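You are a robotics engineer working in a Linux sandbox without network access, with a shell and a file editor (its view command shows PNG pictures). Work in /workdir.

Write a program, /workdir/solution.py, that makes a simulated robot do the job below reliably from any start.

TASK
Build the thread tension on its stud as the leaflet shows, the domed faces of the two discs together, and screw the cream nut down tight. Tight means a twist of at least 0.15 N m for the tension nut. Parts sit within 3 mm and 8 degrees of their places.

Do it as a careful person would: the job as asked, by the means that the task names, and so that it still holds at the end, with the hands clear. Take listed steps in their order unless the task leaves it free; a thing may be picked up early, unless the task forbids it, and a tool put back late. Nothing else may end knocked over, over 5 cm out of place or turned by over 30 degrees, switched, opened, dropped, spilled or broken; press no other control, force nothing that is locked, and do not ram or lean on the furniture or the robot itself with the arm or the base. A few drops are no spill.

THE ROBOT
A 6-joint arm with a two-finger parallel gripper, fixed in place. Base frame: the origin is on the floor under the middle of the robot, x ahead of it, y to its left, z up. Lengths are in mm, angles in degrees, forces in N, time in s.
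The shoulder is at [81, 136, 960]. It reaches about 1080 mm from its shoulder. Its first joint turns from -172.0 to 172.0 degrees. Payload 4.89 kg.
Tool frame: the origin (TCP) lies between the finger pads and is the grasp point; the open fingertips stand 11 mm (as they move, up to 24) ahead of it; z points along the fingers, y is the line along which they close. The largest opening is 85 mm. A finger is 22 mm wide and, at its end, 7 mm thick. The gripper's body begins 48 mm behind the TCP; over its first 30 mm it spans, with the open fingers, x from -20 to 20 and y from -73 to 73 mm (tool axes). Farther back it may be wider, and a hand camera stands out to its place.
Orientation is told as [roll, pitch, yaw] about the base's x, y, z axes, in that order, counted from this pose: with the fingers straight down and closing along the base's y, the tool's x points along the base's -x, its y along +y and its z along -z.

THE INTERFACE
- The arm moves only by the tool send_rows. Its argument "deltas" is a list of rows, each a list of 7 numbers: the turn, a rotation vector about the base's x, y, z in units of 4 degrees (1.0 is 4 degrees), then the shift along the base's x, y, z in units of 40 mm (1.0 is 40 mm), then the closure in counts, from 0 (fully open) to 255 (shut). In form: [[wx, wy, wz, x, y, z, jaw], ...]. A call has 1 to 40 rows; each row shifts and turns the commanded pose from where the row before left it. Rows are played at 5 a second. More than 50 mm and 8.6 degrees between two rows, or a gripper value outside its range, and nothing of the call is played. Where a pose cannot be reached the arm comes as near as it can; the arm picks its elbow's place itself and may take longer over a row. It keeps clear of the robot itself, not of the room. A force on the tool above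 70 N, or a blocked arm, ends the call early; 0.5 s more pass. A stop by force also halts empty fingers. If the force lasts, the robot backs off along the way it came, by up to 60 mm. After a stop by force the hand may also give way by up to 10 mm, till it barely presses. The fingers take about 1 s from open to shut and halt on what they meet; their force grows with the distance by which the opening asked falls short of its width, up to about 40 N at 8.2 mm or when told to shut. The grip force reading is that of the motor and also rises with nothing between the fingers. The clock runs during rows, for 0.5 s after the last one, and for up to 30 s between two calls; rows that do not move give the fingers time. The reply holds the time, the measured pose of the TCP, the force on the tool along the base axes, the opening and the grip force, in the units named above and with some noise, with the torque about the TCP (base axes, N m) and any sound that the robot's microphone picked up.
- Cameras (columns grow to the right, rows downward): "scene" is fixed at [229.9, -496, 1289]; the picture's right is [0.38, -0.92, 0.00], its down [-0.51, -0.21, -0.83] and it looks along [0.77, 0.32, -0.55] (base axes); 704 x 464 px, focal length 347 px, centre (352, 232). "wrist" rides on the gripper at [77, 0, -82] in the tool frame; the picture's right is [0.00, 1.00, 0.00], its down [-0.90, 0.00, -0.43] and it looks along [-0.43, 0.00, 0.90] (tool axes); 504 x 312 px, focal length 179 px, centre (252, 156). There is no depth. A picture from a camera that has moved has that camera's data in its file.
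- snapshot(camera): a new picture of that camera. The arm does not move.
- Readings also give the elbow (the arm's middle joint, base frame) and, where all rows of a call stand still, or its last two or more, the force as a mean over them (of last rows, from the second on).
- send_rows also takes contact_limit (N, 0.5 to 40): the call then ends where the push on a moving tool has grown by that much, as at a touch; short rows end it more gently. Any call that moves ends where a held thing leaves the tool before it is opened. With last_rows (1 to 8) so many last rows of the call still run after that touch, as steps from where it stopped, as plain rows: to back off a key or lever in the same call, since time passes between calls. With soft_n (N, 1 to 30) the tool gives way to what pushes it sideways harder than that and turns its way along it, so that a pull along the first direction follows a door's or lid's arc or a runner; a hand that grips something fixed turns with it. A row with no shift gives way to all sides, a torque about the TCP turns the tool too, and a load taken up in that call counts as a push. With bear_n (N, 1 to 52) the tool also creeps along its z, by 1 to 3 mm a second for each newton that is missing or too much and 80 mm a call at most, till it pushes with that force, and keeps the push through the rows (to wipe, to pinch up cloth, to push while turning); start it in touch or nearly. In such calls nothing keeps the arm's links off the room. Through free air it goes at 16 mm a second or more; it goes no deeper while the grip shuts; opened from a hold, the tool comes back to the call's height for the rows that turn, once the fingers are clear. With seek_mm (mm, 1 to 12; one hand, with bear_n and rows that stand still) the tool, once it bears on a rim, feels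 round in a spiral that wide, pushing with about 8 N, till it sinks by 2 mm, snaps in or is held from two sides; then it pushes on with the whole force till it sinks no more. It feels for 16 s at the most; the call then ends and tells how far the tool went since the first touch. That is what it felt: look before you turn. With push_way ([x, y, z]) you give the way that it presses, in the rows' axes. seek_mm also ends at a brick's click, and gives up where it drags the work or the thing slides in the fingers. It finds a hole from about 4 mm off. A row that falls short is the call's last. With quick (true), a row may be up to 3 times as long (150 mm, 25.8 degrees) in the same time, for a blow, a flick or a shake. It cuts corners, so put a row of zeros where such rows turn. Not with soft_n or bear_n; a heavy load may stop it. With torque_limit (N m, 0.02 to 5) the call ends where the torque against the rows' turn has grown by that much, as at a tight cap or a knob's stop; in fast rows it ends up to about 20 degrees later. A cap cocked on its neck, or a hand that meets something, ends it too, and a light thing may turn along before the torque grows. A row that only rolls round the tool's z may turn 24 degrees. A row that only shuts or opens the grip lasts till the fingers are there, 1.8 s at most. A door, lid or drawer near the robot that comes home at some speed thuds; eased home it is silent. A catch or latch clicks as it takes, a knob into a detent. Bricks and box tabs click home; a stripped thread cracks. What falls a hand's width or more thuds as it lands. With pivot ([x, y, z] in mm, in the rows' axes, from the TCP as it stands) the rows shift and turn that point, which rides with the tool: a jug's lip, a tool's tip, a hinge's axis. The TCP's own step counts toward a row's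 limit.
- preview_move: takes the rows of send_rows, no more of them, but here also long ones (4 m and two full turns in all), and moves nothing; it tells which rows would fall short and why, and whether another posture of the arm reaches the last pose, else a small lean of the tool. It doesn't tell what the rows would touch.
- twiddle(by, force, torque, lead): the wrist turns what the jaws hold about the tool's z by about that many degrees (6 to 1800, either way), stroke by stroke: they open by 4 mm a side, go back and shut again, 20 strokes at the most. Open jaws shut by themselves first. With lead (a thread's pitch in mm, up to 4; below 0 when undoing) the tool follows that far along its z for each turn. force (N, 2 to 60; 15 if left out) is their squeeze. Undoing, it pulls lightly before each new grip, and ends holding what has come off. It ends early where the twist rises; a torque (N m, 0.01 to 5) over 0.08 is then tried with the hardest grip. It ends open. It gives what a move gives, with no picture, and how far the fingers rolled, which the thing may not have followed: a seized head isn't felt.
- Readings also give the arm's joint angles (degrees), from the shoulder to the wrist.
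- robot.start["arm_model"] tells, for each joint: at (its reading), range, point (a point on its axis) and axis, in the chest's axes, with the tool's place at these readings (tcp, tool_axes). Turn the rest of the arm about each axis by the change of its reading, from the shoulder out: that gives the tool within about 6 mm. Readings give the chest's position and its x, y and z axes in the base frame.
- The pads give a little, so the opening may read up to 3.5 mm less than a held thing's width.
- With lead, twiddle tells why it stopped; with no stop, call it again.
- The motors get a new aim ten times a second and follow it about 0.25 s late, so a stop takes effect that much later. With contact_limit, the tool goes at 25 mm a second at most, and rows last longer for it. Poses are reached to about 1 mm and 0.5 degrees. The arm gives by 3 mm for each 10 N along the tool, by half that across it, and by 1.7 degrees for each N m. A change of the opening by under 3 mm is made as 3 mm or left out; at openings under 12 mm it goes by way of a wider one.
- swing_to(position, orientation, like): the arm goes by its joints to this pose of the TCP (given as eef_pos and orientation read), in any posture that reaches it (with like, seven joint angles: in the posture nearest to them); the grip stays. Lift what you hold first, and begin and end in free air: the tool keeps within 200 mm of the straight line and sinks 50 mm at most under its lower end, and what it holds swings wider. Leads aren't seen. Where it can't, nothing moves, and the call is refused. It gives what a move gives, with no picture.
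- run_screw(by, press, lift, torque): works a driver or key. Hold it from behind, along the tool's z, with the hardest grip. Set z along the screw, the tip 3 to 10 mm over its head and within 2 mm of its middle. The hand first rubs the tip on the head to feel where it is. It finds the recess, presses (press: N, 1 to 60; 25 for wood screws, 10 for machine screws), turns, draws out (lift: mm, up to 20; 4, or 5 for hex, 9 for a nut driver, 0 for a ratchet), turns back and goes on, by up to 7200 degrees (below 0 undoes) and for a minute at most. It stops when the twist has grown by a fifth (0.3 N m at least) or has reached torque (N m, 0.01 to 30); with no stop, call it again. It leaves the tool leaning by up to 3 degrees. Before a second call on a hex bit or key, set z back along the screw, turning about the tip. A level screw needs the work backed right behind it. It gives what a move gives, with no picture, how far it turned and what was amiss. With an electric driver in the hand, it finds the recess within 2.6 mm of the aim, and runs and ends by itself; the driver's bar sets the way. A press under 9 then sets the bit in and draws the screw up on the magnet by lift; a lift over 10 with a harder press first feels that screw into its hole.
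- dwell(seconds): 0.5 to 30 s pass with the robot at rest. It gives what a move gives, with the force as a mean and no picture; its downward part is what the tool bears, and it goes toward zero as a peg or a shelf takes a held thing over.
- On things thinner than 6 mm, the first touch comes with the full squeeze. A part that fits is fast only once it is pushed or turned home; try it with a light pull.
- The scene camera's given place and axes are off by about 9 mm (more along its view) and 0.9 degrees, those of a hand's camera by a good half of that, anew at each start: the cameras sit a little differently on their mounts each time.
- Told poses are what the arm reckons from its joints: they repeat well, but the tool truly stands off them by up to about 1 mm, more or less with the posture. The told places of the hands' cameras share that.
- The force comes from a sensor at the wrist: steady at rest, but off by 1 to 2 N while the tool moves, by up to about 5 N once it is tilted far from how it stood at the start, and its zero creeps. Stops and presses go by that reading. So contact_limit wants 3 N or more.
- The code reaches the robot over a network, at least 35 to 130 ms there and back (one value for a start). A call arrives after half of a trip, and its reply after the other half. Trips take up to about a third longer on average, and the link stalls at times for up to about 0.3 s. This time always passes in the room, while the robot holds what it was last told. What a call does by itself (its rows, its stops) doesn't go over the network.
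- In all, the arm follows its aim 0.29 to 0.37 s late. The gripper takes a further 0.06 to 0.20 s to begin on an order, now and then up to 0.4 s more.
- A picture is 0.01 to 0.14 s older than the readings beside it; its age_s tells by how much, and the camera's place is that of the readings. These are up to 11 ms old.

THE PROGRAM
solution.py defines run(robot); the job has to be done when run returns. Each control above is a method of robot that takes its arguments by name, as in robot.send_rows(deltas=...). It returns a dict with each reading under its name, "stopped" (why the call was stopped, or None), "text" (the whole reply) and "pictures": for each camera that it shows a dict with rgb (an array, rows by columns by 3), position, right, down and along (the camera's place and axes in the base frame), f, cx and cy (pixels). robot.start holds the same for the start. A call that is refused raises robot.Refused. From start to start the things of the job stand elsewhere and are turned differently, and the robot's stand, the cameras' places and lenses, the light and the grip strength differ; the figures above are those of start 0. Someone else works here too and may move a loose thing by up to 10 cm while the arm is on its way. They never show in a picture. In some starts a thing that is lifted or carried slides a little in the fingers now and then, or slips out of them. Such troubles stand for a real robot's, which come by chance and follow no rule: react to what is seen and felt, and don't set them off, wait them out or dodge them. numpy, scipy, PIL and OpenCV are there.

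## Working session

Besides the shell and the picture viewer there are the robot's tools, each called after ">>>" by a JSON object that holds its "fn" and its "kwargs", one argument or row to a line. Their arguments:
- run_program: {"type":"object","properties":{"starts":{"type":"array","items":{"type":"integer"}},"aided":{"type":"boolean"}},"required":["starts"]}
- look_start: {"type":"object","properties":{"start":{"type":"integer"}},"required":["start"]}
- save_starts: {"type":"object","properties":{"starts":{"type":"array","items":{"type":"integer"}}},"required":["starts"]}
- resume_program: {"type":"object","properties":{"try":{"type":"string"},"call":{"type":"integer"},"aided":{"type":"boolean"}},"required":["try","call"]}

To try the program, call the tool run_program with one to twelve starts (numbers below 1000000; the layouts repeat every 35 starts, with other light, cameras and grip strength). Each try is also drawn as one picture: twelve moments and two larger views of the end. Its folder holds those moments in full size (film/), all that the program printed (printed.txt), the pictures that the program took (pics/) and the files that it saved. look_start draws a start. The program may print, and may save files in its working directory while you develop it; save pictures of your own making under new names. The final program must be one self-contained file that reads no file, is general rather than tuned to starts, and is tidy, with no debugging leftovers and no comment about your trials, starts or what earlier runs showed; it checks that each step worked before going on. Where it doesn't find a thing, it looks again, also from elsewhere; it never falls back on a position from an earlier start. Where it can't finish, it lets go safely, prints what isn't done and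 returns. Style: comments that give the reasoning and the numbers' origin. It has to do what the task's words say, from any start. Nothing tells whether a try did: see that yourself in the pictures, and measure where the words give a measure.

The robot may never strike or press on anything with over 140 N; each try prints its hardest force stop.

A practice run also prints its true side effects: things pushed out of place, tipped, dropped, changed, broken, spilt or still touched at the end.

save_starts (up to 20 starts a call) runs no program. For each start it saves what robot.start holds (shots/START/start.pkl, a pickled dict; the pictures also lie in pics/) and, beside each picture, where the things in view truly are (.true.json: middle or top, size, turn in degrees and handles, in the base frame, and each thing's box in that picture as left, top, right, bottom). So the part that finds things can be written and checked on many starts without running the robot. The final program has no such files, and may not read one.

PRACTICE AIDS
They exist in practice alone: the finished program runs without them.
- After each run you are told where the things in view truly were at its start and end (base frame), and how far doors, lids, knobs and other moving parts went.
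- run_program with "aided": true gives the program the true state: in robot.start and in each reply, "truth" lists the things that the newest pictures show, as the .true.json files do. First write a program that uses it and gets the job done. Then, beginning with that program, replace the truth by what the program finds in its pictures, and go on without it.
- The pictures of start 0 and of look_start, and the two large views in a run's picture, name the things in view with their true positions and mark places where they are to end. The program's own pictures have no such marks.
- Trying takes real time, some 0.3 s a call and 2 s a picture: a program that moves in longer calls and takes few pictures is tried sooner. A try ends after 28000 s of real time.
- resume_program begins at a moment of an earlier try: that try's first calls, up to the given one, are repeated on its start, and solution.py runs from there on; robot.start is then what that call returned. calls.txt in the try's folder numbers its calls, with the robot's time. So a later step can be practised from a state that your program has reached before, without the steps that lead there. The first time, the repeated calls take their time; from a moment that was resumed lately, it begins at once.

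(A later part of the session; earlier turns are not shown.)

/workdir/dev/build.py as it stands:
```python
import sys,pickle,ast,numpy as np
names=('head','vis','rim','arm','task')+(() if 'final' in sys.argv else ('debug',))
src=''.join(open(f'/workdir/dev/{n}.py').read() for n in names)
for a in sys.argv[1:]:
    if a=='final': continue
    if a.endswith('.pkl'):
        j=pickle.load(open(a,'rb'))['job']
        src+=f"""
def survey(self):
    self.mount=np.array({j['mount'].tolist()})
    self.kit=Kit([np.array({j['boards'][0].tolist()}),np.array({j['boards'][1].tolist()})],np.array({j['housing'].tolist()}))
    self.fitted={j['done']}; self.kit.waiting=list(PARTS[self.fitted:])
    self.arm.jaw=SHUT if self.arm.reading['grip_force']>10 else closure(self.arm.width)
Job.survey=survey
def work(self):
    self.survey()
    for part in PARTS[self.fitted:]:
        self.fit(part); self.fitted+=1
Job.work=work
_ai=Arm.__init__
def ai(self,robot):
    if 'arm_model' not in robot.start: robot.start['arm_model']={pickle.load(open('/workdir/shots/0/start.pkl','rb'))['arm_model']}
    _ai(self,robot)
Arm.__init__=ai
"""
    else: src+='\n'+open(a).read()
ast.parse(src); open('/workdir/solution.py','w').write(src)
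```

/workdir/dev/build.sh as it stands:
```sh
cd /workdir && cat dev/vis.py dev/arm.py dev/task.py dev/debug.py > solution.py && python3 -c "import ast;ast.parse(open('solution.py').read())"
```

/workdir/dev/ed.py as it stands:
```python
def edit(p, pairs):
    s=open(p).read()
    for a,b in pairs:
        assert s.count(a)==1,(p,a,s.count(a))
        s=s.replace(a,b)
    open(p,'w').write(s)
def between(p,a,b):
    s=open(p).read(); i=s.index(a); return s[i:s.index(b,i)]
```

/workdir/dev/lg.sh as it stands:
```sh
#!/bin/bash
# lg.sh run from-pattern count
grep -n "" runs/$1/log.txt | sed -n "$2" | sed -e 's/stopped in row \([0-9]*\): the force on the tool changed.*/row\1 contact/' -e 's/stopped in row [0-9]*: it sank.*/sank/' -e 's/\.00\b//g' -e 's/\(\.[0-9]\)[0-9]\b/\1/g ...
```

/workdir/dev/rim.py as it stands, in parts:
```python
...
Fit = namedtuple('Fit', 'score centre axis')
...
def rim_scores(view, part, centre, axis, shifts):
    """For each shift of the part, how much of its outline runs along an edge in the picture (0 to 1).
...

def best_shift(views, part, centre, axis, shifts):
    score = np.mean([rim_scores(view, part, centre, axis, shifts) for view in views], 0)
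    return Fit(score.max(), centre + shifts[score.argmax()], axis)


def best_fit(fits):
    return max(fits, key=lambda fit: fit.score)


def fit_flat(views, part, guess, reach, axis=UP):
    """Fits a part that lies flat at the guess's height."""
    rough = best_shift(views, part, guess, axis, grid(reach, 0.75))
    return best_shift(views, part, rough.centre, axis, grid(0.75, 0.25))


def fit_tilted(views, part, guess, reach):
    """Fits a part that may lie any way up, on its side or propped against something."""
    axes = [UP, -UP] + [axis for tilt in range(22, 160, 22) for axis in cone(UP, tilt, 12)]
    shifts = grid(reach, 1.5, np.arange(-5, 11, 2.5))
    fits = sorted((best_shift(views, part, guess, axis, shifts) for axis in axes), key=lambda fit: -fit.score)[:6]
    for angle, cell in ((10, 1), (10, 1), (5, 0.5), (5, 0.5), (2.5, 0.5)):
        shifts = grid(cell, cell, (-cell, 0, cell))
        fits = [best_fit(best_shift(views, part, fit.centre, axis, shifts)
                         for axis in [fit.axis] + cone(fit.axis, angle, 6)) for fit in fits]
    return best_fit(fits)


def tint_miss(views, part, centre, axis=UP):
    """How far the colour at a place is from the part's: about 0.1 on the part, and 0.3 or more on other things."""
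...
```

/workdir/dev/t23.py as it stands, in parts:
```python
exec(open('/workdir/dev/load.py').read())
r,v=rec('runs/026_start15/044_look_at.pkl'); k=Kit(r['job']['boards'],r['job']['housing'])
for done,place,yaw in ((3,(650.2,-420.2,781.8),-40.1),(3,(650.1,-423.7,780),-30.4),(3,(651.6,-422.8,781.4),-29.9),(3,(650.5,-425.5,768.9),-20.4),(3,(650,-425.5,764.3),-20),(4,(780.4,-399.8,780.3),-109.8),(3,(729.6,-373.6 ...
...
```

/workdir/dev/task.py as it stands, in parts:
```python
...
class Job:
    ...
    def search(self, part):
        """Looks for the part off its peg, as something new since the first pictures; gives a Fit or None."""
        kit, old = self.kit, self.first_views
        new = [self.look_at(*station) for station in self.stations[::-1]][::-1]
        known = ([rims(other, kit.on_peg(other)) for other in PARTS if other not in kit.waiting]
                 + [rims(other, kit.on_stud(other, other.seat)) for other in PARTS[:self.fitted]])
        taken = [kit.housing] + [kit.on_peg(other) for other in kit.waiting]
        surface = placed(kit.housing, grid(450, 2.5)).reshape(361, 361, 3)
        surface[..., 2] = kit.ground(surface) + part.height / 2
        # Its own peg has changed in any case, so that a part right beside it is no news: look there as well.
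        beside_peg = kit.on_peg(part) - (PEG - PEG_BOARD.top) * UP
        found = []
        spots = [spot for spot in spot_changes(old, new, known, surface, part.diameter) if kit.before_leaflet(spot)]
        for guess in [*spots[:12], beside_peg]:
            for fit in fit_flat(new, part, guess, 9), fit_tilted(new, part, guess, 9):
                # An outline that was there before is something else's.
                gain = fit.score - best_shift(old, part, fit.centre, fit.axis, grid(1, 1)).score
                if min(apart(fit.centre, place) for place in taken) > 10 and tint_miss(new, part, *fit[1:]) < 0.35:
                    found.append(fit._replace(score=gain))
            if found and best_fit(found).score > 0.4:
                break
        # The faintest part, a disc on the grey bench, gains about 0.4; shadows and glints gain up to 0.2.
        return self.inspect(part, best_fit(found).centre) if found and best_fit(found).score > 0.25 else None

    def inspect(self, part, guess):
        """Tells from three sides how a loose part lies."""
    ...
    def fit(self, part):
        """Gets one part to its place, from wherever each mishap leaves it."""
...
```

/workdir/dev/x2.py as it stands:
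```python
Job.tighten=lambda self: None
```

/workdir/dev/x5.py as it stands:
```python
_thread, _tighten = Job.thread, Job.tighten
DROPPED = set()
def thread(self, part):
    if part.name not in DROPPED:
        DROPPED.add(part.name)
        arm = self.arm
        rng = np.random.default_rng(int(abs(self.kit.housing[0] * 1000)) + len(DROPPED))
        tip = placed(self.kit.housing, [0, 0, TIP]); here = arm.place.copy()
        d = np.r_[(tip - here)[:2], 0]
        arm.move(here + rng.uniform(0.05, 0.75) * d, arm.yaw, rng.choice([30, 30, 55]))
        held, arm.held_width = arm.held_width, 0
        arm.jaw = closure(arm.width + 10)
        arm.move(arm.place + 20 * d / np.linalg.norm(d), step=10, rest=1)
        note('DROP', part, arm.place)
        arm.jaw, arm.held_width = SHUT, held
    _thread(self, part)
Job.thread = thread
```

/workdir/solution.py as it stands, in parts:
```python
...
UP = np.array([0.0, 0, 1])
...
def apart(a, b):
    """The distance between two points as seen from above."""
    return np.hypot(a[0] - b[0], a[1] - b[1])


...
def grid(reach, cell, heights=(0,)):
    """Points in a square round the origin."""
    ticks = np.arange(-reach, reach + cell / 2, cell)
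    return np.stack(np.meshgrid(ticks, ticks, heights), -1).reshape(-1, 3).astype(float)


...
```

```bash
cd /workdir && grep -n "def best_shift\|def fit_flat\|def fit_tilted" dev/{head,vis,rim,arm,task}.py && python3 - <<'EOF'
import sys; sys.path.insert(0,'dev')
from ed import edit
edit('dev/rim.py',[
('''def best_shift(views, part, centre, axis, shifts):
    score = np.mean([rim_scores(view, part, centre, axis, shifts) for view in views], 0)
    return Fit(score.max(), centre + shifts[score.argmax()], axis)
''','''def best_shift(views, part, centre, axis, shifts, before=()):
    """The shift that fits best. Edges that the same views showed before are something else's, and don't count."""
    now, then = (sum(rim_scores(view, part, centre, axis, shifts) for view in group) for group in (views, before))
    score = (now - then) / len(views)
    return Fit(score.max(), centre + shifts[score.argmax()], axis)
'''),
('def fit_flat(views, part, guess, reach, axis=UP):','def fit_flat(views, part, guess, reach, axis=UP, before=()):'),
('grid(reach, 0.75))','grid(reach, 0.75), before)'),
('grid(0.75, 0.25))','grid(0.75, 0.25), before)'),
('def fit_tilted(views, part, guess, reach):','def fit_tilted(views, part, guess, reach, before=()):'),
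('''    fits = sorted((best_shift(views, part, guess, axis, shifts) for axis in axes), key=lambda fit: -fit.score)[:6]
''','''    fits = [best_shift(views, part, guess, axis, shifts, before) for axis in axes]
    fits = sorted(fits, key=lambda fit: -fit.score)[:6]
'''),
('best_shift(views, part, fit.centre, axis, shifts)\n','best_shift(views, part, fit.centre, axis, shifts, before)\n'),
])
edit('dev/task.py',[
('''            for fit in fit_flat(new, part, guess, 9), fit_tilted(new, part, guess, 9):
                # An outline that was there before is something else's.
                gain = fit.score - best_shift(old, part, fit.centre, fit.axis, grid(1, 1)).score
                if min(apart(fit.centre, place) for place in taken) > 10 and tint_miss(new, part, *fit[1:]) < 0.35:
                    found.append(fit._replace(score=gain))
            if found and best_fit(found).score > 0.4:
                break
        # The faintest part, a disc on the grey bench, gains about 0.4; shadows and glints gain up to 0.2.
        return self.inspect(part, best_fit(found).centre) if found and best_fit(found).score > 0.25 else None
''','''            for fit in fit_flat(new, part, guess, 9, before=old), fit_tilted(new, part, guess, 9, before=old):
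                if min(apart(fit.centre, place) for place in taken) > 13 and tint_miss(new, part, *fit[1:]) < 0.35:
                    found.append(fit)
            if found and best_fit(found).score > 0.45:
                break
        # The faintest part, a disc among other things, scores 0.35 to 0.5; shadows and glints score up to 0.3.
        return self.inspect(part, best_fit(found).centre) if found and best_fit(found).score > 0.32 else None
''')])
EOF
python3 dev/build.py final && diff solution.py dev/final_v3.py | grep -c '^[<>]'; awk 'length>120' solution.py | wc -l; python3 -m pyflakes solution.py 2>&1 | head; python3 dev/build.py dev/x5.py dev/x2.py
```

```text
dev/rim.py:34:def best_shift(views, part, centre, axis, shifts):
dev/rim.py:43:def fit_flat(views, part, guess, reach, axis=UP):
dev/rim.py:49:def fit_tilted(views, part, guess, reach):
33
0
python3.13: No module named pyflakes
```

>>> {"fn": "run_program", "kwargs": {
  "starts": [22,5,18,33],
  "aided": true
}}

```text
start 22: the program ran to its end; ended at 1826 s after 1659 calls; force stops 0; side effects: none; picture: runs/046_start22/film.png
truly, at the start (base frame, mm): check spring barrel middle [273.0, 551.0, 770.0], turned -83.0 degrees; felt washer middle [382.0, 905.0, 766.0], turned -67.0 degrees; tension disc middle [332.0, 559.0, 766.0], turned -83.0 degrees; tension disc middle [327.0, 882.0, 766.0], turned -67.0 degrees; release washer middle [266.0, 606.0, 766.0], turned -83.0 degrees; cone spring middle [348.0, 830.0, 772.0], turned -67.0 degrees; stop washer middle [325.0, 614.0, 766.0], turned -83.0 degrees; tension nut middle [404.0, 853.0, 770.0], turned -67.0 degrees; yellow lead middle [324.0, 340.0, 743.0]; yellow plug middle [457.0, 395.0, 748.0], turned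 -90.0 degrees; peg board middle [299.0, 583.0, 754.0], turned -83.0 degrees; yellow plug middle [457.0, 285.0, 748.0], turned -90.0 degrees; blue plug middle [449.0, 235.0, 747.0], turned -90.0 degrees
truly, at the end (base frame, mm): tension nut middle [395.0, 857.0, 770.0], turned -64.0 degrees; peg board middle [356.0, 870.0, 754.0], turned -66.0 degrees; thumb nut middle [348.0, 1051.0, 770.0], turned -90.0 degrees; ram middle [438.0, 1077.0, 794.0], turned -90.0 degrees; leaflet middle [579.0, 769.0, 873.0], turned -96.0 degrees; return spring middle [348.0, 1107.0, 789.0], turned -90.0 degrees; pivot pin middle [438.0, 1135.0, 769.0], turned -90.0 degrees; edge fence middle [523.0, 1100.0, 753.0], turned -90.0 degrees; pin rack middle [438.0, 1135.0, 758.0], turned -90.0 degrees; peg board middle [348.0, 1135.0, 754.0], turned -90.0 degrees; thumb nut middle [348.0, 1163.0, 770.0], turned -90.0 degrees; lower die middle [438.0, 1193.0, 775.0], turned -90.0 degrees; ball knob middle [270.0, 1170.0, 755.0], turned -90.0 degrees; return spring middle [348.0, 1219.0, 789.0], turned -90.0 degrees; peg board middle [299.0, 583.0, 754.0], turned -83.0 degrees
The check spring barrel: it slipped out of the fingers.
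The check spring barrel: it slipped out of the fingers.
The felt washer: it slipped out of the fingers.
The disc with its dome up: it slipped out of the fingers.
The disc with its dome up: it could not be gripped.
The disc with its dome up: it slipped out of the fingers.
The disc with its dome up: it slipped out of the fingers.
The disc with its dome up: it could not be gripped.
The disc with its dome up: it could not be gripped.
The disc with its dome down: it slipped out of the fingers.
The disc with its dome down: it could not be gripped.
The disc with its dome down: it could not be gripped.
The disc with its dome down: it could not be gripped.
The disc with its dome down: it could not be gripped.
The disc with its dome down: it could not be gripped.
The disc with its dome down: it could not be gripped.
The disc with its dome down: it slipped out of the fingers.
The disc with its dome down: it slipped out of the fingers.
The disc with its dome down: it could not be gripped.
The disc with its dome down: it could not be gripped.
The disc with its dome down: it could not be gripped.
Stopped: the disc with its dome down could not be fitted. Not fitted: disc with its dome down, release washer, cone spring, stop washer, tension nut.

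start 5: the program ran to its end; ended at 797 s after 729 calls; force stops 0; side effects: none; picture: runs/046_start5/film.png
truly, at the start (base frame, mm): check spring barrel middle [320.0, 528.0, 770.0], turned -116.0 degrees; tension disc middle [374.0, 502.0, 766.0], turned -116.0 degrees; stop washer middle [399.0, 552.0, 766.0], turned -116.0 degrees; tension nut middle [340.0, 765.0, 770.0], turned -71.0 degrees; blue plug middle [448.0, 185.0, 747.0], turned -90.0 degrees; yellow plug middle [457.0, 235.0, 748.0], turned -90.0 degrees; yellow plug middle [457.0, 345.0, 748.0], turned -90.0 degrees; yellow lead middle [324.0, 290.0, 743.0]
truly, at the end (base frame, mm): 
The check spring barrel: it slipped out of the fingers.
The felt washer: it slipped out of the fingers.
The felt washer: it could not be gripped.
The felt washer: it could not be gripped.
The felt washer: it could not be gripped.
The felt washer: it could not be gripped.
The felt washer: it could not be gripped.
The felt washer: it could not be gripped.
The felt washer: it could not be gripped.
The felt washer: it could not be gripped.
The felt washer: it could not be gripped.
The felt washer: it could not be gripped.
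The felt washer: it could not be gripped.
Stopped: the felt washer could not be fitted. Not fitted: felt washer, disc with its dome up, disc with its dome down, release washer, cone spring, stop washer, tension nut.

start 18: the program ran to its end; ended at 1163 s after 989 calls; force stops 0; side effects: none; picture: runs/046_start18/film.png
truly, at the start (base frame, mm): check spring barrel middle [480.0, -437.0, 770.0], turned 176.0 degrees; felt washer middle [865.0, -488.0, 766.0], turned 172.0 degrees; tension disc middle [476.0, -496.0, 766.0], turned 176.0 degrees; tension disc middle [873.0, -428.0, 766.0], turned 172.0 degrees; release washer middle [536.0, -440.0, 766.0], turned 176.0 degrees; cone spring middle [818.0, -420.0, 772.0], turned 172.0 degrees; stop washer middle [532.0, -500.0, 766.0], turned 176.0 degrees; tension nut middle [809.0, -480.0, 770.0], turned 172.0 degrees
truly, at the end (base frame, mm): tension disc middle [670.0, -488.0, 793.0], turned -160.0 degrees; cone spring middle [670.0, -488.0, 807.0], turned -105.0 degrees; tension nut middle [670.0, -488.0, 831.0], turned -60.0 degrees; leaflet middle [635.0, -664.0, 873.0], turned 179.0 degrees; peg board middle [506.0, -468.0, 754.0], turned 176.0 degrees; peg board middle [841.0, -454.0, 754.0], turned 172.0 degrees; thumb nut middle [1001.0, -448.0, 770.0], turned 180.0 degrees; yellow plug middle [345.0, -557.0, 748.0], turned 180.0 degrees; yellow lead middle [290.0, -424.0, 743.0]
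The check spring barrel: it slipped out of the fingers.
The felt washer: it slipped out of the fingers.
The disc with its dome up: it slipped out of the fingers.
The disc with its dome down: it slipped out of the fingers.
The release washer: it slipped out of the fingers.
The cone spring: it slipped out of the fingers.
The cone spring: it could not be gripped.
The stop washer: it slipped out of the fingers.
The tension nut: it slipped out of the fingers.
All eight parts are on the stud and the nut is tight.

start 33: the program ran to its end; ended at 1226 s after 1043 calls; force stops 0; side effects: none; picture: runs/046_start33/film.png
truly, at the start (base frame, mm): check spring barrel middle [311.0, 578.0, 770.0], turned -99.0 degrees; felt washer middle [349.0, 891.0, 766.0], turned -70.0 degrees; tension disc middle [371.0, 569.0, 766.0], turned -99.0 degrees; tension disc middle [293.0, 871.0, 766.0], turned -70.0 degrees; release washer middle [320.0, 633.0, 766.0], turned -99.0 degrees; cone spring middle [311.0, 818.0, 772.0], turned -70.0 degrees; stop washer middle [379.0, 624.0, 766.0], turned -99.0 degrees; tension nut middle [368.0, 838.0, 770.0], turned -70.0 degrees
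truly, at the end (base frame, mm): tension disc middle [472.0, 806.0, 742.0], turned -129.0 degrees; stop washer middle [381.0, 622.0, 766.0], turned -117.0 degrees; leaflet middle [580.0, 819.0, 873.0], turned -93.0 degrees; peg board middle [330.0, 855.0, 754.0], turned -70.0 degrees; peg board middle [346.0, 600.0, 754.0], turned -100.0 degrees; ram middle [438.0, 1077.0, 794.0], turned -90.0 degrees; thumb nut middle [348.0, 1051.0, 770.0], turned -90.0 degrees; edge fence middle [523.0, 1100.0, 753.0], turned -90.0 degrees; pin rack middle [438.0, 1135.0, 758.0], turned -90.0 degrees; peg board middle [348.0, 1135.0, 754.0], turned -90.0 degrees; lower die middle [438.0, 1193.0, 775.0], turned -90.0 degrees
The check spring barrel: it slipped out of the fingers.
The check spring barrel: it could not be gripped.
The check spring barrel: it could not be gripped.
The check spring barrel: it could not be gripped.
The felt washer: it slipped out of the fingers.
The disc with its dome up: it slipped out of the fingers.
The disc with its dome up: it could not be gripped.
The disc with its dome up: it could not be gripped.
The disc with its dome up: it could not be gripped.
The disc with its dome up: it could not be gripped.
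The disc with its dome up: it could not be gripped.
The disc with its dome up: it could not be gripped.
The disc with its dome up: it could not be gripped.
The disc with its dome up: it could not be gripped.
The disc with its dome up: it slipped out of the fingers.
The disc with its dome up: it slipped out of the fingers.
The disc with its dome up: it could not be gripped.
Stopped: the disc with its dome up could not be fitted. Not fitted: disc with its dome up, disc with its dome down, release washer, cone spring, stop washer, tension nut.
```

```bash
cd /workdir && for r in 046_start5 046_start33 046_start22; do echo == $r; n=$(grep -n "DROP" runs/$r/log.txt | tail -1 | cut -d: -f1); dev/lg.sh $r "$n,\$p" 230 | grep -E "search|grip |shut|STOP|MISHAP|set_down|turn_over.*True" | sed -e 's/disc_with_its_dome_//' -e 's/_look_at//' -e 's/ F (.*) w/ w/' -e 's/stopped in row.*left the tool.*/LEFT/' | cut -c1-150 | head -32; done
```

```text
== 046_start5
37:  > MISHAP it slipped out of the fingers 166 (388.7, 665.8, 873.1) (-0.2, 30.3, -146) w 0 28.1  
45:search felt_washer -> (0.6, [365.4 725.9 742. ], [0. 0. 1.]) truth 030 ()
47:  > STOP 220.8 (364.9, 727.9, 768.9) (0.2, 30.1, 109.9) w 37.2 0.7 row14 contact
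48:grip [365.4 725.9 742. ] (233.0, [364.7 728.0 765.9 ], 110, 30) True -> False
57:search felt_washer -> (0.6, [365.2 725.9 742. ], [0. 0. 1.]) truth 041 ()
59:  > STOP 275.2 (365.4, 726.1, 777.1) (-0.1, -0.3, 130) w 37.5 0.1 row5 contact
60:grip [365.2 725.9 742. ] (373.0, [365.2 725.9 763.5], 130, 0) True -> False
69:search felt_washer -> (0.6, [365.4 725.9 742. ], [0. 0. 1.]) truth 052 ()
71:  > STOP 329.3 (366.2, 726.7, 777) (0.2, 0.2, 130.1) w 38.1 0.8 row5 contact
72:grip [365.4 725.9 742. ] (526.5, [365.4 725.9 763.5], 130, 0) True -> False
81:search felt_washer -> (0.6, [365.2 725.9 742. ], [0. 0. 1.]) truth 063 ()
83:  > STOP 383.5 (365.6, 726.2, 776.9) (0, 0.3, 130.1) w 37.5 0.1 row5 contact
84:grip [365.2 725.9 742. ] (676.7, [365.2 725.9 763.5], 130, 0) True -> False
93:search felt_washer -> (0.6, [365.2 725.9 742. ], [0. 0. 1.]) truth 074 ()
95:  > STOP 437.4 (364.9, 726.7, 776.9) (0.2, 0, 129.9) w 38.1 0.1 row4 contact
96:grip [365.2 725.9 742. ] (815.1, [365.2 725.9 763.5], 130, 0) True -> False
105:search felt_washer -> (0.6, [365.4 726.2 742. ], [0. 0. 1.]) truth 085 ()
107:  > STOP 498.6 (366.3, 723.9, 771.1) (-0.2, 29.8, -80) w 37.2 0.1 row12 contact
108:grip [365.4 726.2 742. ] (599.0, [365.8 723.9 765.9 ], -80, 30) True -> False
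118:search felt_washer -> (0.6, [365.4 725.9 742. ], [0. 0. 1.]) truth 096 ()
120:  > STOP 560.3 (364.9, 726, 776.6) (-0.2, -0.3, 130.2) w 38.1 0 row4 contact
121:grip [365.4 725.9 742. ] (971.1, [365.4 725.9 763.5], 130, 0) True -> False
130:search felt_washer -> (0.6, [365.4 726.2 742. ], [0. 0. 1.]) truth 107 ()
132:  > STOP 620.8 (366.4, 724, 771.4) (0.2, 29.9, -80.2) w 37.5 0 row11 contact
133:grip [365.4 726.2 742. ] (749.0, [365.8 723.9 765.9 ], -80, 30) True -> False
143:search felt_washer -> (0.7, [365.4 725.9 742. ], [0. 0. 1.]) truth 118 ()
145:  > STOP 682.3 (365.7, 725.9, 776.6) (-0.2, 0, 129.9) w 37.5 0 row5 contact
146:grip [365.4 725.9 742. ] (1114.0, [365.4 725.9 763.5], 130, 0) True -> False
155:search felt_washer -> (0.7, [365.2 725.9 742. ], [0. 0. 1.]) truth 129 ()
157:  > STOP 736.1 (365.3, 726.1, 777) (0, 0.3, 130) w 37.2 0 row4 contact
158:grip [365.2 725.9 742. ] (1289.8, [365.2 725.9 763.5], 130, 0) True -> False
167:search felt_washer -> (0.6, [365.4 726.2 742. ], [0. 0. 1.]) truth 140 ()
== 046_start33
104:  > MISHAP it slipped out of the fingers 472.9 (380.8, 661.1, 873) (0, 45.1, -170.4) w 0 27.5  
112:search up -> (0.6, [412.3 654.3 744. ], [-0. -0.7 -0.6]) truth 075 (([411. 655. 751.], 43), ([293. 871. 766.], 180))
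116:  > shut 535 (412.2, 658.7, 778.7) (-0.2, 30, 89.8) w 0 28.6  
117:grip [412.3 654.3 744. ] (248.3, [412.3 657.5 776.1], 89.6, 30) False -> True
126:search up -> (0.6, [419.3 655.3 748. ], [0.2 0.5 0.8]) truth 086 (([418. 654. 750.], 35), ([293. 871. 766.], 180))
128:  > STOP 599.4 (417.1, 653, 781.1) (-0.1, 14.7, 40.2) w 37.2 0.2 row3 contact
129:grip [419.3 655.3 748. ] (273.6, [416.6 653.0 771.6 ], 40.1, 15) False -> False
138:search up -> (0.6, [418.8 654.3 745.5 ], [-0.2 -0.5 -0.8]) truth 097 (([418. 654. 750.], 35), ([293. 871. 766.], 180))
142:  > STOP 659.6 (423.9, 654.6, 772.8) (0, 15.1, -173.6) w 37.2 0.1 row3 contact
143:grip [418.8 654.3 745.5 ] (315.6, [422.3 654.7 763.2], 186.7, 15) False -> False
152:search up -> (0.6, [418.8 655.8 747.5 ], [0.2 0.5 0.8]) truth 108 (([418. 654. 750.], 35), ([293. 871. 766.], 180))
154:  > shut 724 (417.4, 653.3, 778.8) (-0.1, 14.9, 70.1) w 0 29.3  
155:grip [418.8 655.8 747.5 ] (366.4, [417.6 652.5 776.0], 70.1, 15) False -> True
164:search up -> (0.6, [421.3 653.8 746. ], [-0.3 -0.4 -0.8]) truth 119 (([421. 654. 749.], 32), ([293. 871. 766.], 180))
168:  > shut 786.5 (424.7, 653.6, 775.8) (-0.1, 15, 176.8) w 0 30.1  
169:grip [421.3 653.8 746. ] (436.2, [424.8 653.6 775.5], 176.5, 15) False -> True
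178:search up -> (0.5, [422.0 660.1 742. ], [0. 0. 1.]) truth 130 (([422. 660. 742.], 0), ([293. 871. 766.], 180))
180:  > STOP 855.4 (420.2, 663.3, 778.6) (-0.1, 15.1, -59.8) w 37.2 0 row5 contact
181:grip [422.0 660.1 742. ] (253.6, [420.2 663.1 765.6 ], -60, 15) True -> False
190:search up -> (0.6, [423.3 659.1 742. ], [0. 0. 1.]) truth 141 (([422. 660. 742.], 0), ([293. 871. 766.], 180))
192:  > STOP 923.2 (426.2, 658, 778.6) (-0.1, 15.3, 149.7) w 37.5 0 row5 contact
193:grip [423.3 659.1 742. ] (341.2, [426.3 657.3 765.6 ], 150, 15) True -> False
202:search up -> (0.6, [423.0 659.1 742. ], [0. 0. 1.]) truth 152 (([422. 660. 742.], 0), ([293. 871. 766.], 180))
204:  > STOP 992.3 (423.2, 662.4, 768.6) (0.1, 14.9, -90) w 38.4 0.3 row13 contact
205:grip [423.0 659.1 742. ] (443.8, [423.0 662.6 765.6 ], -90, 15) True -> False
214:search up -> (0.6, [423.3 659.3 742. ], [0. 0. 1.]) truth 163 (([422. 660. 742.], 0), ([293. 871. 766.], 180))
216:  > STOP 1061.5 (427, 660.5, 764.6) (0, 14.8, -179.9) w 37.5 0.6 row19 contact
217:  > shut 1071.8 (426.8, 658.7, 765.7) (-0.1, 15.1, -179.8) w 26.3 36.4  
218:grip [423.3 659.3 742. ] (471.8, [426.8 659.3 765.6 ], 180, 15) True -> True
221:  > MISHAP it slipped out of the fingers 1076.7 (403.8, 701.4, 873.2) (-0.1, 15, -155.4) w 0 11 LEFT
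229:search up -> (0.5, [456.3 802.6 742. ], [0. 0. 1.]) truth 174 (([457. 802. 742.], 0), ([293. 871. 766.], 180))
231:  > STOP 1137.5 (453.8, 802.8, 765.2) (-0.1, 30.1, -179.9) w 38.4 0.1 row19 contact
== 046_start22
228:  > MISHAP it slipped out of the fingers 1127.7 (374.2, 754.5, 873.1) (-0.1, 45, -175) w 0 19.5  
236:search down -> (0.5, [341.4 868.1 756.5 ], [ 0.2 -0.1 0.9]) truth 152 (([388. 720. 789.], 0), ([343. 869. 756.], 0))
238:  > STOP 1173.9 (345.1, 869.1, 785.6) (0.1, 15, -171.4) w 38 0 row4 contact
239:grip [341.4 868.1 756.5 ] (148.8, [344.9 868.7 778.2], 188.6, 15) False -> False
248:search down -> (0.5, [343.2 866.6 756. ], [-0. -0. -1.]) truth 163 (([388. 720. 789.], 0), ([343. 867. 756.], 0))
253:  > STOP 1230.5 (341.7, 868.9, 778.5) (0.2, 15.1, -40) w 38.4 0.1 row19 contact
254:  > STOP 1234.4 (340.4, 868.4, 779.1) (0, 15.1, -40.1) w 33.6 0.1 LEFT
255:  > STOP 1239 (340.3, 868.4, 780.2) (0.2, 15, -40.1) w 26.4 1.5 LEFT
256:  > STOP 1240.4 (340.5, 867.6, 784.6) (0.4, 15, -40.1) w 0 19.1 LEFT
257:  > shut 1240.4 (340.5, 867.6, 784.6) (0.4, 15, -40.1) w 0 19.1 LEFT
258:grip [343.2 866.6 756. ] (115.7, [340.5 868.9 779.6 ], -40, 15) True -> True
268:search down -> (0.5, [343.9 866.6 756. ], [-0. -0. -1.]) truth 174 (([388. 720. 789.], 0), ([342. 868. 756.], 0))
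273:  > STOP 1307 (340.9, 869.2, 778.5) (0, 14.9, -39.7) w 37.6 0.1 row18 contact
274:  > STOP 1312 (340.5, 868.5, 779.6) (0, 14.9, -39.7) w 27.6 0 LEFT
275:  > shut 1319.5 (341, 868.4, 784.2) (0.3, 15.1, -39.6) w 0 9  
276:grip [343.9 866.6 756. ] (263.5, [341.2 868.9 779.6 ], -40, 15) True -> True
286:search down -> (0.5, [341.4 867.9 756. ], [-0. -0. -1.]) truth 185 (([388. 720. 789.], 0), ([342. 868. 756.], 0))
290:  > STOP 1377.9 (344.3, 869, 784.7) (0, 15.1, -170) w 38 0 row12 contact
291:grip [341.4 867.9 756. ] (256.9, [344.9 868.5 779.6 ], 190, 15) True -> False
300:search down -> (0.5, [341.7 867.4 756. ], [-0. -0. -1.]) truth 196 (([388. 720. 789.], 0), ([342. 867. 756.], 0))
305:  > STOP 1437 (345.6, 858.4, 777.7) (0.2, 44.8, -69.8) w 38 0.4 row18 contact
306:  > STOP 1448.1 (343.2, 858.4, 782.4) (0.4, 45.5, -69.6) w 0 19.3 LEFT
307:  > shut 1448.1 (343.2, 858.4, 782.4) (0.4, 45.5, -69.6) w 0 19.3 LEFT
308:grip [341.7 867.4 756. ] (385.2, [345.1 858.1 778.4], -70, 45) True -> True
318:search down -> (0.4, [339.2 868.6 756. ], [-0. -0. -1.]) truth 207 (([388. 720. 789.], 0), ([341. 870. 756.], 0))
322:  > STOP 1508.6 (343.1, 868.7, 778.5) (0, 15, 179.9) w 37.2 0 row18 contact
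323:  > STOP 1514 (342.6, 868.6, 779.4) (0, 15, 179.9) w 27.6 0.3 LEFT
324:  > STOP 1515.4 (342.1, 868.6, 780.6) (-0.1, 15, 179.9) w 24.8 0.4 LEFT
325:  > STOP 1517 (341.8, 868.3, 783.7) (-0.2, 15, 179.9) w 0 14.2 LEFT
326:  > shut 1517 (341.8, 868.3, 783.7) (-0.2, 15, 179.9) w 0 14.2 LEFT
327:grip [339.2 868.6 756. ] (379.4, [342.7 868.6 779.6 ], 180, 15) True -> True
336:search down -> (0.5, [341.7 869.6 756. ], [-0. -0. -1.]) truth 218 (([388. 720. 789.], 0), ([342. 870. 756.], 0))
```

```bash
cd /workdir && python3 dev/build.py final && cp solution.py dev/final_v4.py && grep -nE "DBG|note\(|pickle|truth|open\('|DROP" solution.py; awk 'length>120' solution.py | wc -l; tail -14 solution.py
```

```text
0


def run(robot):
    job = Job(robot)
    try:
        job.work()
        print('All eight parts are on the stud and the nut is tight.')
    except (Trouble, Mishap, robot.Refused) as trouble:
        left = ', '.join(part.name for part in PARTS[job.fitted:])
        print(f'Stopped: {trouble}. Not fitted: {left or "nothing"}.')
        try:
            job.let_go()
        except (Trouble, Mishap, robot.Refused) as trouble:
            print(f'The hand could not be lifted clear: {trouble}.')
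```

>>> {"fn": "run_program", "kwargs": {
  "starts": [1068,2085,3101,4118,5134,6151,7167,8184,9200,10217,11233,12250]
}}

```text
start 1068: the program ran to its end; ended at 616 s after 423 calls; force stops 0; side effects: none; picture: runs/047_start1068/film.png
truly, at the start (base frame, mm): check spring barrel middle [480.0, -437.0, 770.0], turned 176.0 degrees; felt washer middle [865.0, -488.0, 766.0], turned 172.0 degrees; tension disc middle [476.0, -496.0, 766.0], turned 176.0 degrees; tension disc middle [873.0, -428.0, 766.0], turned 172.0 degrees; release washer middle [536.0, -440.0, 766.0], turned 176.0 degrees; cone spring middle [818.0, -420.0, 772.0], turned 172.0 degrees; stop washer middle [532.0, -500.0, 766.0], turned 176.0 degrees; tension nut middle [809.0, -480.0, 770.0], turned 172.0 degrees
truly, at the end (base frame, mm): tension disc middle [670.0, -488.0, 789.0], turned 179.0 degrees; tension disc middle [670.0, -488.0, 793.0], turned -173.0 degrees; release washer middle [670.0, -488.0, 797.0], turned -173.0 degrees; cone spring middle [670.0, -488.0, 807.0], turned -175.0 degrees; tension nut middle [670.0, -488.0, 825.0], turned -70.0 degrees; leaflet middle [635.0, -664.0, 873.0], turned 179.0 degrees; peg board middle [506.0, -468.0, 754.0], turned 176.0 degrees; peg board middle [841.0, -454.0, 754.0], turned 172.0 degrees; thumb nut middle [1001.0, -448.0, 770.0], turned 180.0 degrees; yellow plug middle [345.0, -557.0, 748.0], turned 180.0 degrees; ram middle [1027.0, -538.0, 794.0], turned -180.0 degrees; return spring middle [1057.0, -448.0, 789.0], turned 180.0 degrees; edge fence middle [1050.0, -623.0, 753.0], turned 180.0 degrees; pivot pin middle [1085.0, -538.0, 769.0], turned 180.0 degrees
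All eight parts are on the stud and the nut is tight.

start 2085: the program ran to its end; ended at 589 s after 437 calls; force stops 0; side effects: none; picture: runs/047_start2085/film.png
truly, at the start (base frame, mm): check spring barrel middle [614.0, -317.0, 770.0], turned 142.0 degrees; felt washer middle [885.0, -447.0, 766.0], turned -175.0 degrees; tension disc middle [577.0, -364.0, 766.0], turned 142.0 degrees; tension disc middle [880.0, -387.0, 766.0], turned -175.0 degrees; release washer middle [658.0, -351.0, 766.0], turned 142.0 degrees; tension nut middle [829.0, -452.0, 770.0], turned -175.0 degrees; yellow plug middle [285.0, -507.0, 748.0], turned -180.0 degrees; blue plug middle [235.0, -499.0, 747.0], turned 180.0 degrees; yellow plug middle [395.0, -507.0, 748.0], turned 180.0 degrees; yellow lead middle [340.0, -374.0, 743.0]
truly, at the end (base frame, mm): tension disc middle [720.0, -438.0, 789.0], turned 151.0 degrees; tension disc middle [720.0, -438.0, 793.0], turned -135.0 degrees; release washer middle [720.0, -438.0, 797.0], turned 152.0 degrees; cone spring middle [720.0, -438.0, 807.0], turned -171.0 degrees; tension nut middle [720.0, -438.0, 825.0], turned 7.0 degrees; leaflet middle [759.0, -610.0, 873.0], turned 179.0 degrees; peg board middle [617.0, -357.0, 754.0], turned 142.0 degrees; peg board middle [854.0, -420.0, 754.0], turned -175.0 degrees; thumb nut middle [1051.0, -398.0, 770.0], turned 180.0 degrees; yellow plug middle [395.0, -507.0, 748.0], turned 180.0 degrees; ram middle [1077.0, -488.0, 794.0], turned -180.0 degrees; return spring middle [1107.0, -398.0, 789.0], turned 180.0 degrees; yellow lead middle [340.0, -374.0, 743.0]; edge fence middle [1100.0, -573.0, 753.0], turned 180.0 degrees; pivot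 pin middle [1135.0, -488.0, 769.0], turned 180.0 degrees
All eight parts are on the stud and the nut is tight.

start 3101: the program ran to its end; ended at 629 s after 436 calls; force stops 0; side effects: none; picture: runs/047_start3101/film.png
truly, at the start (base frame, mm): check spring barrel middle [345.0, 805.0, 770.0], turned 81.0 degrees; felt washer middle [14.0, 592.0, 766.0], turned 38.0 degrees; tension disc middle [286.0, 814.0, 766.0], turned 81.0 degrees; tension disc middle [51.0, 545.0, 766.0], turned 38.0 degrees; release washer middle [336.0, 749.0, 766.0], turned 81.0 degrees; cone spring middle [95.0, 580.0, 772.0], turned 38.0 degrees; stop washer middle [277.0, 759.0, 766.0], turned 81.0 degrees; tension nut middle [58.0, 627.0, 770.0], turned 38.0 degrees
truly, at the end (base frame, mm): tension disc middle [171.0, 720.0, 793.0], turned 53.0 degrees; cone spring middle [171.0, 720.0, 807.0], turned 52.0 degrees; tension nut middle [171.0, 720.0, 825.0], turned -141.0 degrees; leaflet middle [30.0, 852.0, 873.0], turned 50.0 degrees; peg board middle [311.0, 782.0, 754.0], turned 81.0 degrees; peg board middle [55.0, 586.0, 754.0], turned 38.0 degrees; thumb nut middle [-35.0, 457.0, 770.0], turned 45.0 degrees; yellow plug middle [352.0, 998.0, 748.0], turned 45.0 degrees; ram middle [-117.0, 503.0, 794.0], turned 45.0 degrees; return spring middle [-74.0, 418.0, 789.0], turned 45.0 degrees; yellow lead middle [485.0, 944.0, 743.0]
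All eight parts are on the stud and the nut is tight.

start 4118: the program ran to its end; ended at 593 s after 436 calls; force stops 0; side effects: none; picture: runs/047_start4118/film.png
truly, at the start (base frame, mm): check spring barrel middle [245.0, 615.0, 770.0], turned -91.0 degrees; tension disc middle [305.0, 614.0, 766.0], turned -91.0 degrees; tension disc middle [317.0, 884.0, 766.0], turned -89.0 degrees; cone spring middle [317.0, 828.0, 772.0], turned -89.0 degrees; tension nut middle [377.0, 829.0, 770.0], turned -89.0 degrees; peg board middle [276.0, 643.0, 754.0], turned -91.0 degrees; yellow lead middle [324.0, 290.0, 743.0]
truly, at the end (base frame, mm): tension disc middle [388.0, 670.0, 793.0], turned -110.0 degrees; cone spring middle [388.0, 670.0, 807.0], turned -109.0 degrees; tension nut middle [388.0, 670.0, 825.0], turned 89.0 degrees; leaflet middle [562.0, 592.0, 873.0], turned -87.0 degrees; peg board middle [276.0, 643.0, 754.0], turned -91.0 degrees; peg board middle [347.0, 856.0, 754.0], turned -89.0 degrees; thumb nut middle [348.0, 1001.0, 770.0], turned -90.0 degrees; ram middle [438.0, 1027.0, 794.0], turned -90.0 degrees; return spring middle [348.0, 1057.0, 789.0], turned -90.0 degrees; edge fence middle [523.0, 1050.0, 753.0], turned -90.0 degrees
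All eight parts are on the stud and the nut is tight.

start 5134: the program ran to its end; ended at 623 s after 424 calls; force stops 0; side effects: none; picture: runs/047_start5134/film.png
truly, at the start (base frame, mm): check spring barrel middle [546.0, -322.0, 770.0], turned -179.0 degrees; felt washer middle [893.0, -403.0, 766.0], turned 151.0 degrees; tension disc middle [548.0, -382.0, 766.0], turned -179.0 degrees; tension disc middle [922.0, -350.0, 766.0], turned 151.0 degrees; release washer middle [602.0, -321.0, 766.0], turned -179.0 degrees; stop washer middle [604.0, -381.0, 766.0], turned -179.0 degrees; tension nut middle [844.0, -376.0, 770.0], turned 151.0 degrees; yellow plug middle [395.0, -507.0, 748.0], turned 180.0 degrees; yellow plug middle [285.0, -507.0, 748.0], turned -180.0 degrees; yellow lead middle [340.0, -374.0, 743.0]; blue plug middle [235.0, -499.0, 747.0], turned 180.0 degrees; peg board middle [575.0, -352.0, 754.0], turned -179.0 degrees
truly, at the end (base frame, mm): check spring barrel middle [720.0, -438.0, 777.0], turned -170.0 degrees; tension disc middle [720.0, -438.0, 793.0], turned 153.0 degrees; release washer middle [720.0, -438.0, 797.0], turned -171.0 degrees; cone spring middle [720.0, -438.0, 807.0], turned 151.0 degrees; tension nut middle [720.0, -438.0, 825.0], turned -57.0 degrees; leaflet middle [719.0, -636.0, 873.0], turned -179.0 degrees; peg board middle [575.0, -352.0, 754.0], turned -179.0 degrees; peg board middle [883.0, -363.0, 754.0], turned 151.0 degrees; thumb nut middle [1051.0, -398.0, 770.0], turned 180.0 degrees; yellow plug middle [395.0, -507.0, 748.0], turned 180.0 degrees; ram middle [1077.0, -488.0, 794.0], turned -180.0 degrees; return spring middle [1107.0, -398.0, 789.0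], turned 180.0 degrees; yellow lead middle [340.0, -374.0, 743.0]; edge fence middle [1100.0, -573.0, 753.0], turned 180.0 degrees
All eight parts are on the stud and the nut is tight.

start 6151: the program ran to its end; ended at 671 s after 439 calls; force stops 0; side effects: none; picture: runs/047_start6151/film.png
truly, at the start (base frame, mm): check spring barrel middle [819.0, 263.0, 770.0], turned -27.0 degrees; felt washer middle [427.0, 376.0, 766.0], turned 2.0 degrees; tension disc middle [847.0, 317.0, 766.0], turned -27.0 degrees; tension disc middle [430.0, 316.0, 766.0], turned 2.0 degrees; release washer middle [769.0, 289.0, 766.0], turned -27.0 degrees; cone spring middle [486.0, 318.0, 772.0], turned 2.0 degrees; tension nut middle [483.0, 378.0, 770.0], turned 2.0 degrees; thumb nut middle [299.0, 348.0, 770.0], turned 0.0 degrees; return spring middle [243.0, 348.0, 789.0], turned 0.0 degrees; peg board middle [456.0, 347.0, 754.0], turned 2.0 degrees; ram middle [273.0, 438.0, 794.0], turned 0.0 degrees; thumb nut middle [187.0, 348.0, 770.0], turned 0.0 degrees; peg board middle [215.0, 348.0, 754.0], turned 0.0 degrees; ball knob middle [180.0, 270.0, 755.0], turned 0.0 degrees; pivot pin middle [215.0, 438.0, 769.0], turned 0.0 degrees; return spring middle [131.0, 348.0, 789.0], turned 0.0 degrees
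truly, at the end (base frame, mm): tension disc middle [630.0, 387.0, 789.0], turned 6.0 degrees; tension disc middle [630.0, 388.0, 793.0], turned 5.0 degrees; release washer middle [630.0, 388.0, 797.0], turned 5.0 degrees; cone spring middle [630.0, 387.0, 807.0], turned 4.0 degrees; tension nut middle [630.0, 388.0, 825.0], turned 168.0 degrees; leaflet middle [654.0, 564.0, 873.0], turned 0.0 degrees; peg board middle [456.0, 346.0, 754.0], turned 3.0 degrees; peg board middle [808.0, 303.0, 754.0], turned -27.0 degrees; thumb nut middle [299.0, 348.0, 770.0], turned 0.0 degrees; yellow plug middle [955.0, 457.0, 748.0], turned 0.0 degrees; ram middle [273.0, 438.0, 794.0], turned 0.0 degrees; return spring middle [243.0, 348.0, 789.0], turned 0.0 degrees; yellow lead middle [1010.0, 324.0, 743.0]; edge fence middle [250.0, 523.0, 753.0], turned 0.0 degrees
All eight parts are on the stud and the nut is tight.

start 7167: the program ran to its end; ended at 634 s after 442 calls; force stops 0; side effects: none; picture: runs/047_start7167/film.png
truly, at the start (base frame, mm): check spring barrel middle [451.0, -431.0, 770.0], turned 173.0 degrees; felt washer middle [821.0, -458.0, 766.0], turned 171.0 degrees; tension disc middle [443.0, -491.0, 766.0], turned 173.0 degrees; tension disc middle [830.0, -399.0, 766.0], turned 171.0 degrees; release washer middle [506.0, -438.0, 766.0], turned 173.0 degrees; cone spring middle [774.0, -390.0, 772.0], turned 171.0 degrees; stop washer middle [499.0, -498.0, 766.0], turned 173.0 degrees; tension nut middle [765.0, -449.0, 770.0], turned 171.0 degrees; yellow lead middle [240.0, -424.0, 743.0]; peg board middle [475.0, -464.0, 754.0], turned 173.0 degrees; yellow plug middle [295.0, -557.0, 748.0], turned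 180.0 degrees; yellow plug middle [185.0, -557.0, 748.0], turned -180.0 degrees
truly, at the end (base frame, mm): check spring barrel middle [620.0, -488.0, 777.0], turned 179.0 degrees; tension disc middle [620.0, -488.0, 789.0], turned 179.0 degrees; tension disc middle [620.0, -488.0, 793.0], turned -145.0 degrees; release washer middle [620.0, -488.0, 797.0], turned 180.0 degrees; cone spring middle [620.0, -488.0, 807.0], turned -179.0 degrees; tension nut middle [620.0, -488.0, 825.0], turned -10.0 degrees; peg board middle [475.0, -464.0, 754.0], turned 173.0 degrees; leaflet middle [541.0, -695.0, 873.0], turned 178.0 degrees; peg board middle [798.0, -424.0, 754.0], turned 171.0 degrees; ram middle [977.0, -538.0, 794.0], turned -180.0 degrees; return spring middle [1007.0, -448.0, 789.0], turned 180.0 degrees; yellow lead middle [240.0, -424.0, 743.0]; edge fence middle [1000.0, -623.0, 753.0], turned 180.0 degrees
All eight parts are on the stud and the nut is tight.

start 8184: the program ran to its end; ended at 593 s after 434 calls; force stops 0; side effects: none; picture: runs/047_start8184/film.png
truly, at the start (base frame, mm): check spring barrel middle [567.0, -337.0, 770.0], turned 179.0 degrees; felt washer middle [932.0, -384.0, 766.0], turned 180.0 degrees; tension disc middle [566.0, -397.0, 766.0], turned 179.0 degrees; tension disc middle [932.0, -324.0, 766.0], turned 180.0 degrees; release washer middle [623.0, -338.0, 766.0], turned 179.0 degrees; cone spring middle [876.0, -323.0, 772.0], turned 180.0 degrees; stop washer middle [622.0, -398.0, 766.0], turned 179.0 degrees; tension nut middle [876.0, -383.0, 770.0], turned 180.0 degrees
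truly, at the end (base frame, mm): check spring barrel middle [770.0, -438.0, 777.0], turned -170.0 degrees; tension disc middle [770.0, -438.0, 789.0], turned -170.0 degrees; tension disc middle [770.0, -438.0, 793.0], turned 166.0 degrees; release washer middle [770.0, -438.0, 797.0], turned -170.0 degrees; cone spring middle [770.0, -438.0, 807.0], turned -169.0 degrees; tension nut middle [770.0, -438.0, 825.0], turned -24.0 degrees; leaflet middle [816.0, -648.0, 873.0], turned 179.0 degrees; peg board middle [904.0, -354.0, 754.0], turned 180.0 degrees; peg board middle [594.0, -367.0, 754.0], turned 179.0 degrees; thumb nut middle [1101.0, -398.0, 770.0], turned 180.0 degrees; ram middle [1127.0, -488.0, 794.0], turned -180.0 degrees; yellow lead middle [390.0, -374.0, 743.0]; edge fence middle [1150.0, -573.0, 753.0], turned 180.0 degrees
All eight parts are on the stud and the nut is tight.

start 9200: the program ran to its end; ended at 613 s after 438 calls; force stops 0; side effects: none; picture: runs/047_start9200/film.png
truly, at the start (base frame, mm): check spring barrel middle [547.0, -314.0, 770.0], turned -175.0 degrees; felt washer middle [897.0, -419.0, 766.0], turned 173.0 degrees; tension disc middle [553.0, -374.0, 766.0], turned -175.0 degrees; tension disc middle [904.0, -360.0, 766.0], turned 173.0 degrees; release washer middle [603.0, -309.0, 766.0], turned -175.0 degrees; cone spring middle [849.0, -353.0, 772.0], turned 173.0 degrees; stop washer middle [608.0, -369.0, 766.0], turned -175.0 degrees; tension nut middle [841.0, -412.0, 770.0], turned 173.0 degrees; peg board middle [578.0, -342.0, 754.0], turned -175.0 degrees
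truly, at the end (base frame, mm): tension disc middle [720.0, -438.0, 793.0], turned 153.0 degrees; release washer middle [720.0, -438.0, 797.0], turned -171.0 degrees; cone spring middle [720.0, -438.0, 807.0], turned 157.0 degrees; tension nut middle [720.0, -438.0, 825.0], turned -6.0 degrees; leaflet middle [648.0, -625.0, 873.0], turned -176.0 degrees; peg board middle [873.0, -386.0, 754.0], turned 173.0 degrees; peg board middle [578.0, -342.0, 754.0], turned -175.0 degrees; thumb nut middle [1051.0, -398.0, 770.0], turned 180.0 degrees; yellow plug middle [395.0, -507.0, 748.0], turned 180.0 degrees; return spring middle [1107.0, -398.0, 789.0], turned 180.0 degrees; yellow lead middle [340.0, -374.0, 743.0]; edge fence middle [1100.0, -573.0, 753.0], turned 180.0 degrees
All eight parts are on the stud and the nut is tight.

start 10217: the program ran to its end; ended at 624 s after 432 calls; force stops 0; side effects: none; picture: runs/047_start10217/film.png
truly, at the start (base frame, mm): check spring barrel middle [292.0, -836.0, 770.0], turned -95.0 degrees; felt washer middle [338.0, -442.0, 766.0], turned -84.0 degrees; tension disc middle [351.0, -841.0, 766.0], turned -95.0 degrees; tension disc middle [278.0, -448.0, 766.0], turned -84.0 degrees; release washer middle [296.0, -780.0, 766.0], turned -95.0 degrees; cone spring middle [284.0, -504.0, 772.0], turned -84.0 degrees; stop washer middle [356.0, -785.0, 766.0], turned -95.0 degrees; tension nut middle [343.0, -498.0, 770.0], turned -84.0 degrees; ram middle [438.0, -273.0, 794.0], turned -90.0 degrees; edge fence middle [523.0, -250.0, 753.0], turned -90.0 degrees; pivot pin middle [438.0, -215.0, 769.0], turned -90.0 degrees; thumb nut middle [348.0, -299.0, 770.0], turned -90.0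 degrees; pin rack middle [438.0, -215.0, 758.0], turned -90.0 degrees; return spring middle [348.0, -243.0, 789.0], turned -90.0 degrees; lower die middle [438.0, -157.0, 775.0], turned -90.0 degrees; thumb nut middle [348.0, -187.0, 770.0], turned -90.0 degrees
truly, at the end (base frame, mm): tension disc middle [388.0, -630.0, 793.0], turned -57.0 degrees; release washer middle [388.0, -630.0, 797.0], turned -93.0 degrees; cone spring middle [388.0, -630.0, 807.0], turned -56.0 degrees; tension nut middle [388.0, -630.0, 825.0], turned 77.0 degrees; leaflet middle [567.0, -671.0, 873.0], turned -94.0 degrees; peg board middle [311.0, -473.0, 754.0], turned -84.0 degrees; peg board middle [324.0, -810.0, 754.0], turned -95.0 degrees; yellow plug middle [457.0, -955.0, 748.0], turned -90.0 degrees; ram middle [438.0, -273.0, 794.0], turned -90.0 degrees; return spring middle [348.0, -243.0, 789.0], turned -90.0 degrees; yellow lead middle [324.0, -1010.0, 743.0]; edge fence middle [523.0, -250.0, 753.0], turned -90.0 degrees; pivot pin middle [438.0, -215.0, 769.0], turned -90.0 degrees
All eight parts are on the stud and the nut is tight.

start 11233: the program ran to its end; ended at 628 s after 432 calls; force stops 0; side effects: none; picture: runs/047_start11233/film.png
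truly, at the start (base frame, mm): check spring barrel middle [311.0, 578.0, 770.0], turned -99.0 degrees; felt washer middle [349.0, 891.0, 766.0], turned -70.0 degrees; tension disc middle [371.0, 569.0, 766.0], turned -99.0 degrees; tension disc middle [293.0, 871.0, 766.0], turned -70.0 degrees; release washer middle [320.0, 633.0, 766.0], turned -99.0 degrees; cone spring middle [311.0, 818.0, 772.0], turned -70.0 degrees; stop washer middle [379.0, 624.0, 766.0], turned -99.0 degrees; tension nut middle [368.0, 838.0, 770.0], turned -70.0 degrees; yellow plug middle [457.0, 395.0, 748.0], turned -90.0 degrees; yellow lead middle [324.0, 340.0, 743.0]; peg board middle [345.0, 601.0, 754.0], turned -99.0 degrees; yellow plug middle [457.0, 285.0, 748.0], turned -90.0 degrees; blue plug middle [449.0, 235.0, 747.0], turned -90.0 degrees
truly, at the end (base frame, mm): tension disc middle [388.0, 720.0, 793.0], turned -35.0 degrees; release washer middle [388.0, 720.0, 797.0], turned -107.0 degrees; cone spring middle [388.0, 720.0, 807.0], turned -74.0 degrees; tension nut middle [388.0, 720.0, 825.0], turned 87.0 degrees; peg board middle [345.0, 601.0, 754.0], turned -99.0 degrees; leaflet middle [575.0, 819.0, 873.0], turned -93.0 degrees; peg board middle [330.0, 855.0, 754.0], turned -70.0 degrees; thumb nut middle [348.0, 1051.0, 770.0], turned -90.0 degrees; yellow plug middle [457.0, 395.0, 748.0], turned -90.0 degrees; return spring middle [348.0, 1107.0, 789.0], turned -90.0 degrees; yellow lead middle [324.0, 340.0, 743.0]
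All eight parts are on the stud and the nut is tight.

start 12250: the program ran to its end; ended at 634 s after 444 calls; force stops 0; side effects: none; picture: runs/047_start12250/film.png
truly, at the start (base frame, mm): check spring barrel middle [595.0, -369.0, 770.0], turned -172.0 degrees; tension disc middle [604.0, -428.0, 766.0], turned -172.0 degrees; tension nut middle [847.0, -474.0, 770.0], turned 173.0 degrees; blue plug middle [235.0, -549.0, 747.0], turned 180.0 degrees; yellow plug middle [285.0, -557.0, 748.0], turned -180.0 degrees; yellow lead middle [340.0, -424.0, 743.0]; yellow plug middle [395.0, -557.0, 748.0], turned 180.0 degrees
truly, at the end (base frame, mm): tension disc middle [720.0, -488.0, 789.0], turned -175.0 degrees; tension disc middle [720.0, -488.0, 793.0], turned -175.0 degrees; release washer middle [720.0, -488.0, 797.0], turned -175.0 degrees; cone spring middle [720.0, -488.0, 807.0], turned -174.0 degrees; tension nut middle [720.0, -488.0, 825.0], turned -29.0 degrees; leaflet middle [751.0, -680.0, 873.0], turned 177.0 degrees; peg board middle [629.0, -394.0, 754.0], turned -172.0 degrees; peg board middle [879.0, -447.0, 754.0], turned 173.0 degrees; thumb nut middle [1051.0, -448.0, 770.0], turned 180.0 degrees; ram middle [1077.0, -538.0, 794.0], turned -180.0 degrees; return spring middle [1107.0, -448.0, 789.0], turned 180.0 degrees; edge fence middle [1100.0, -623.0, 753.0], turned 180.0 degrees; pivot pin middle [1135.0, -538.0, 769.0], turned 180.0 degrees
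All eight parts are on the stud and the nut is tight.
```

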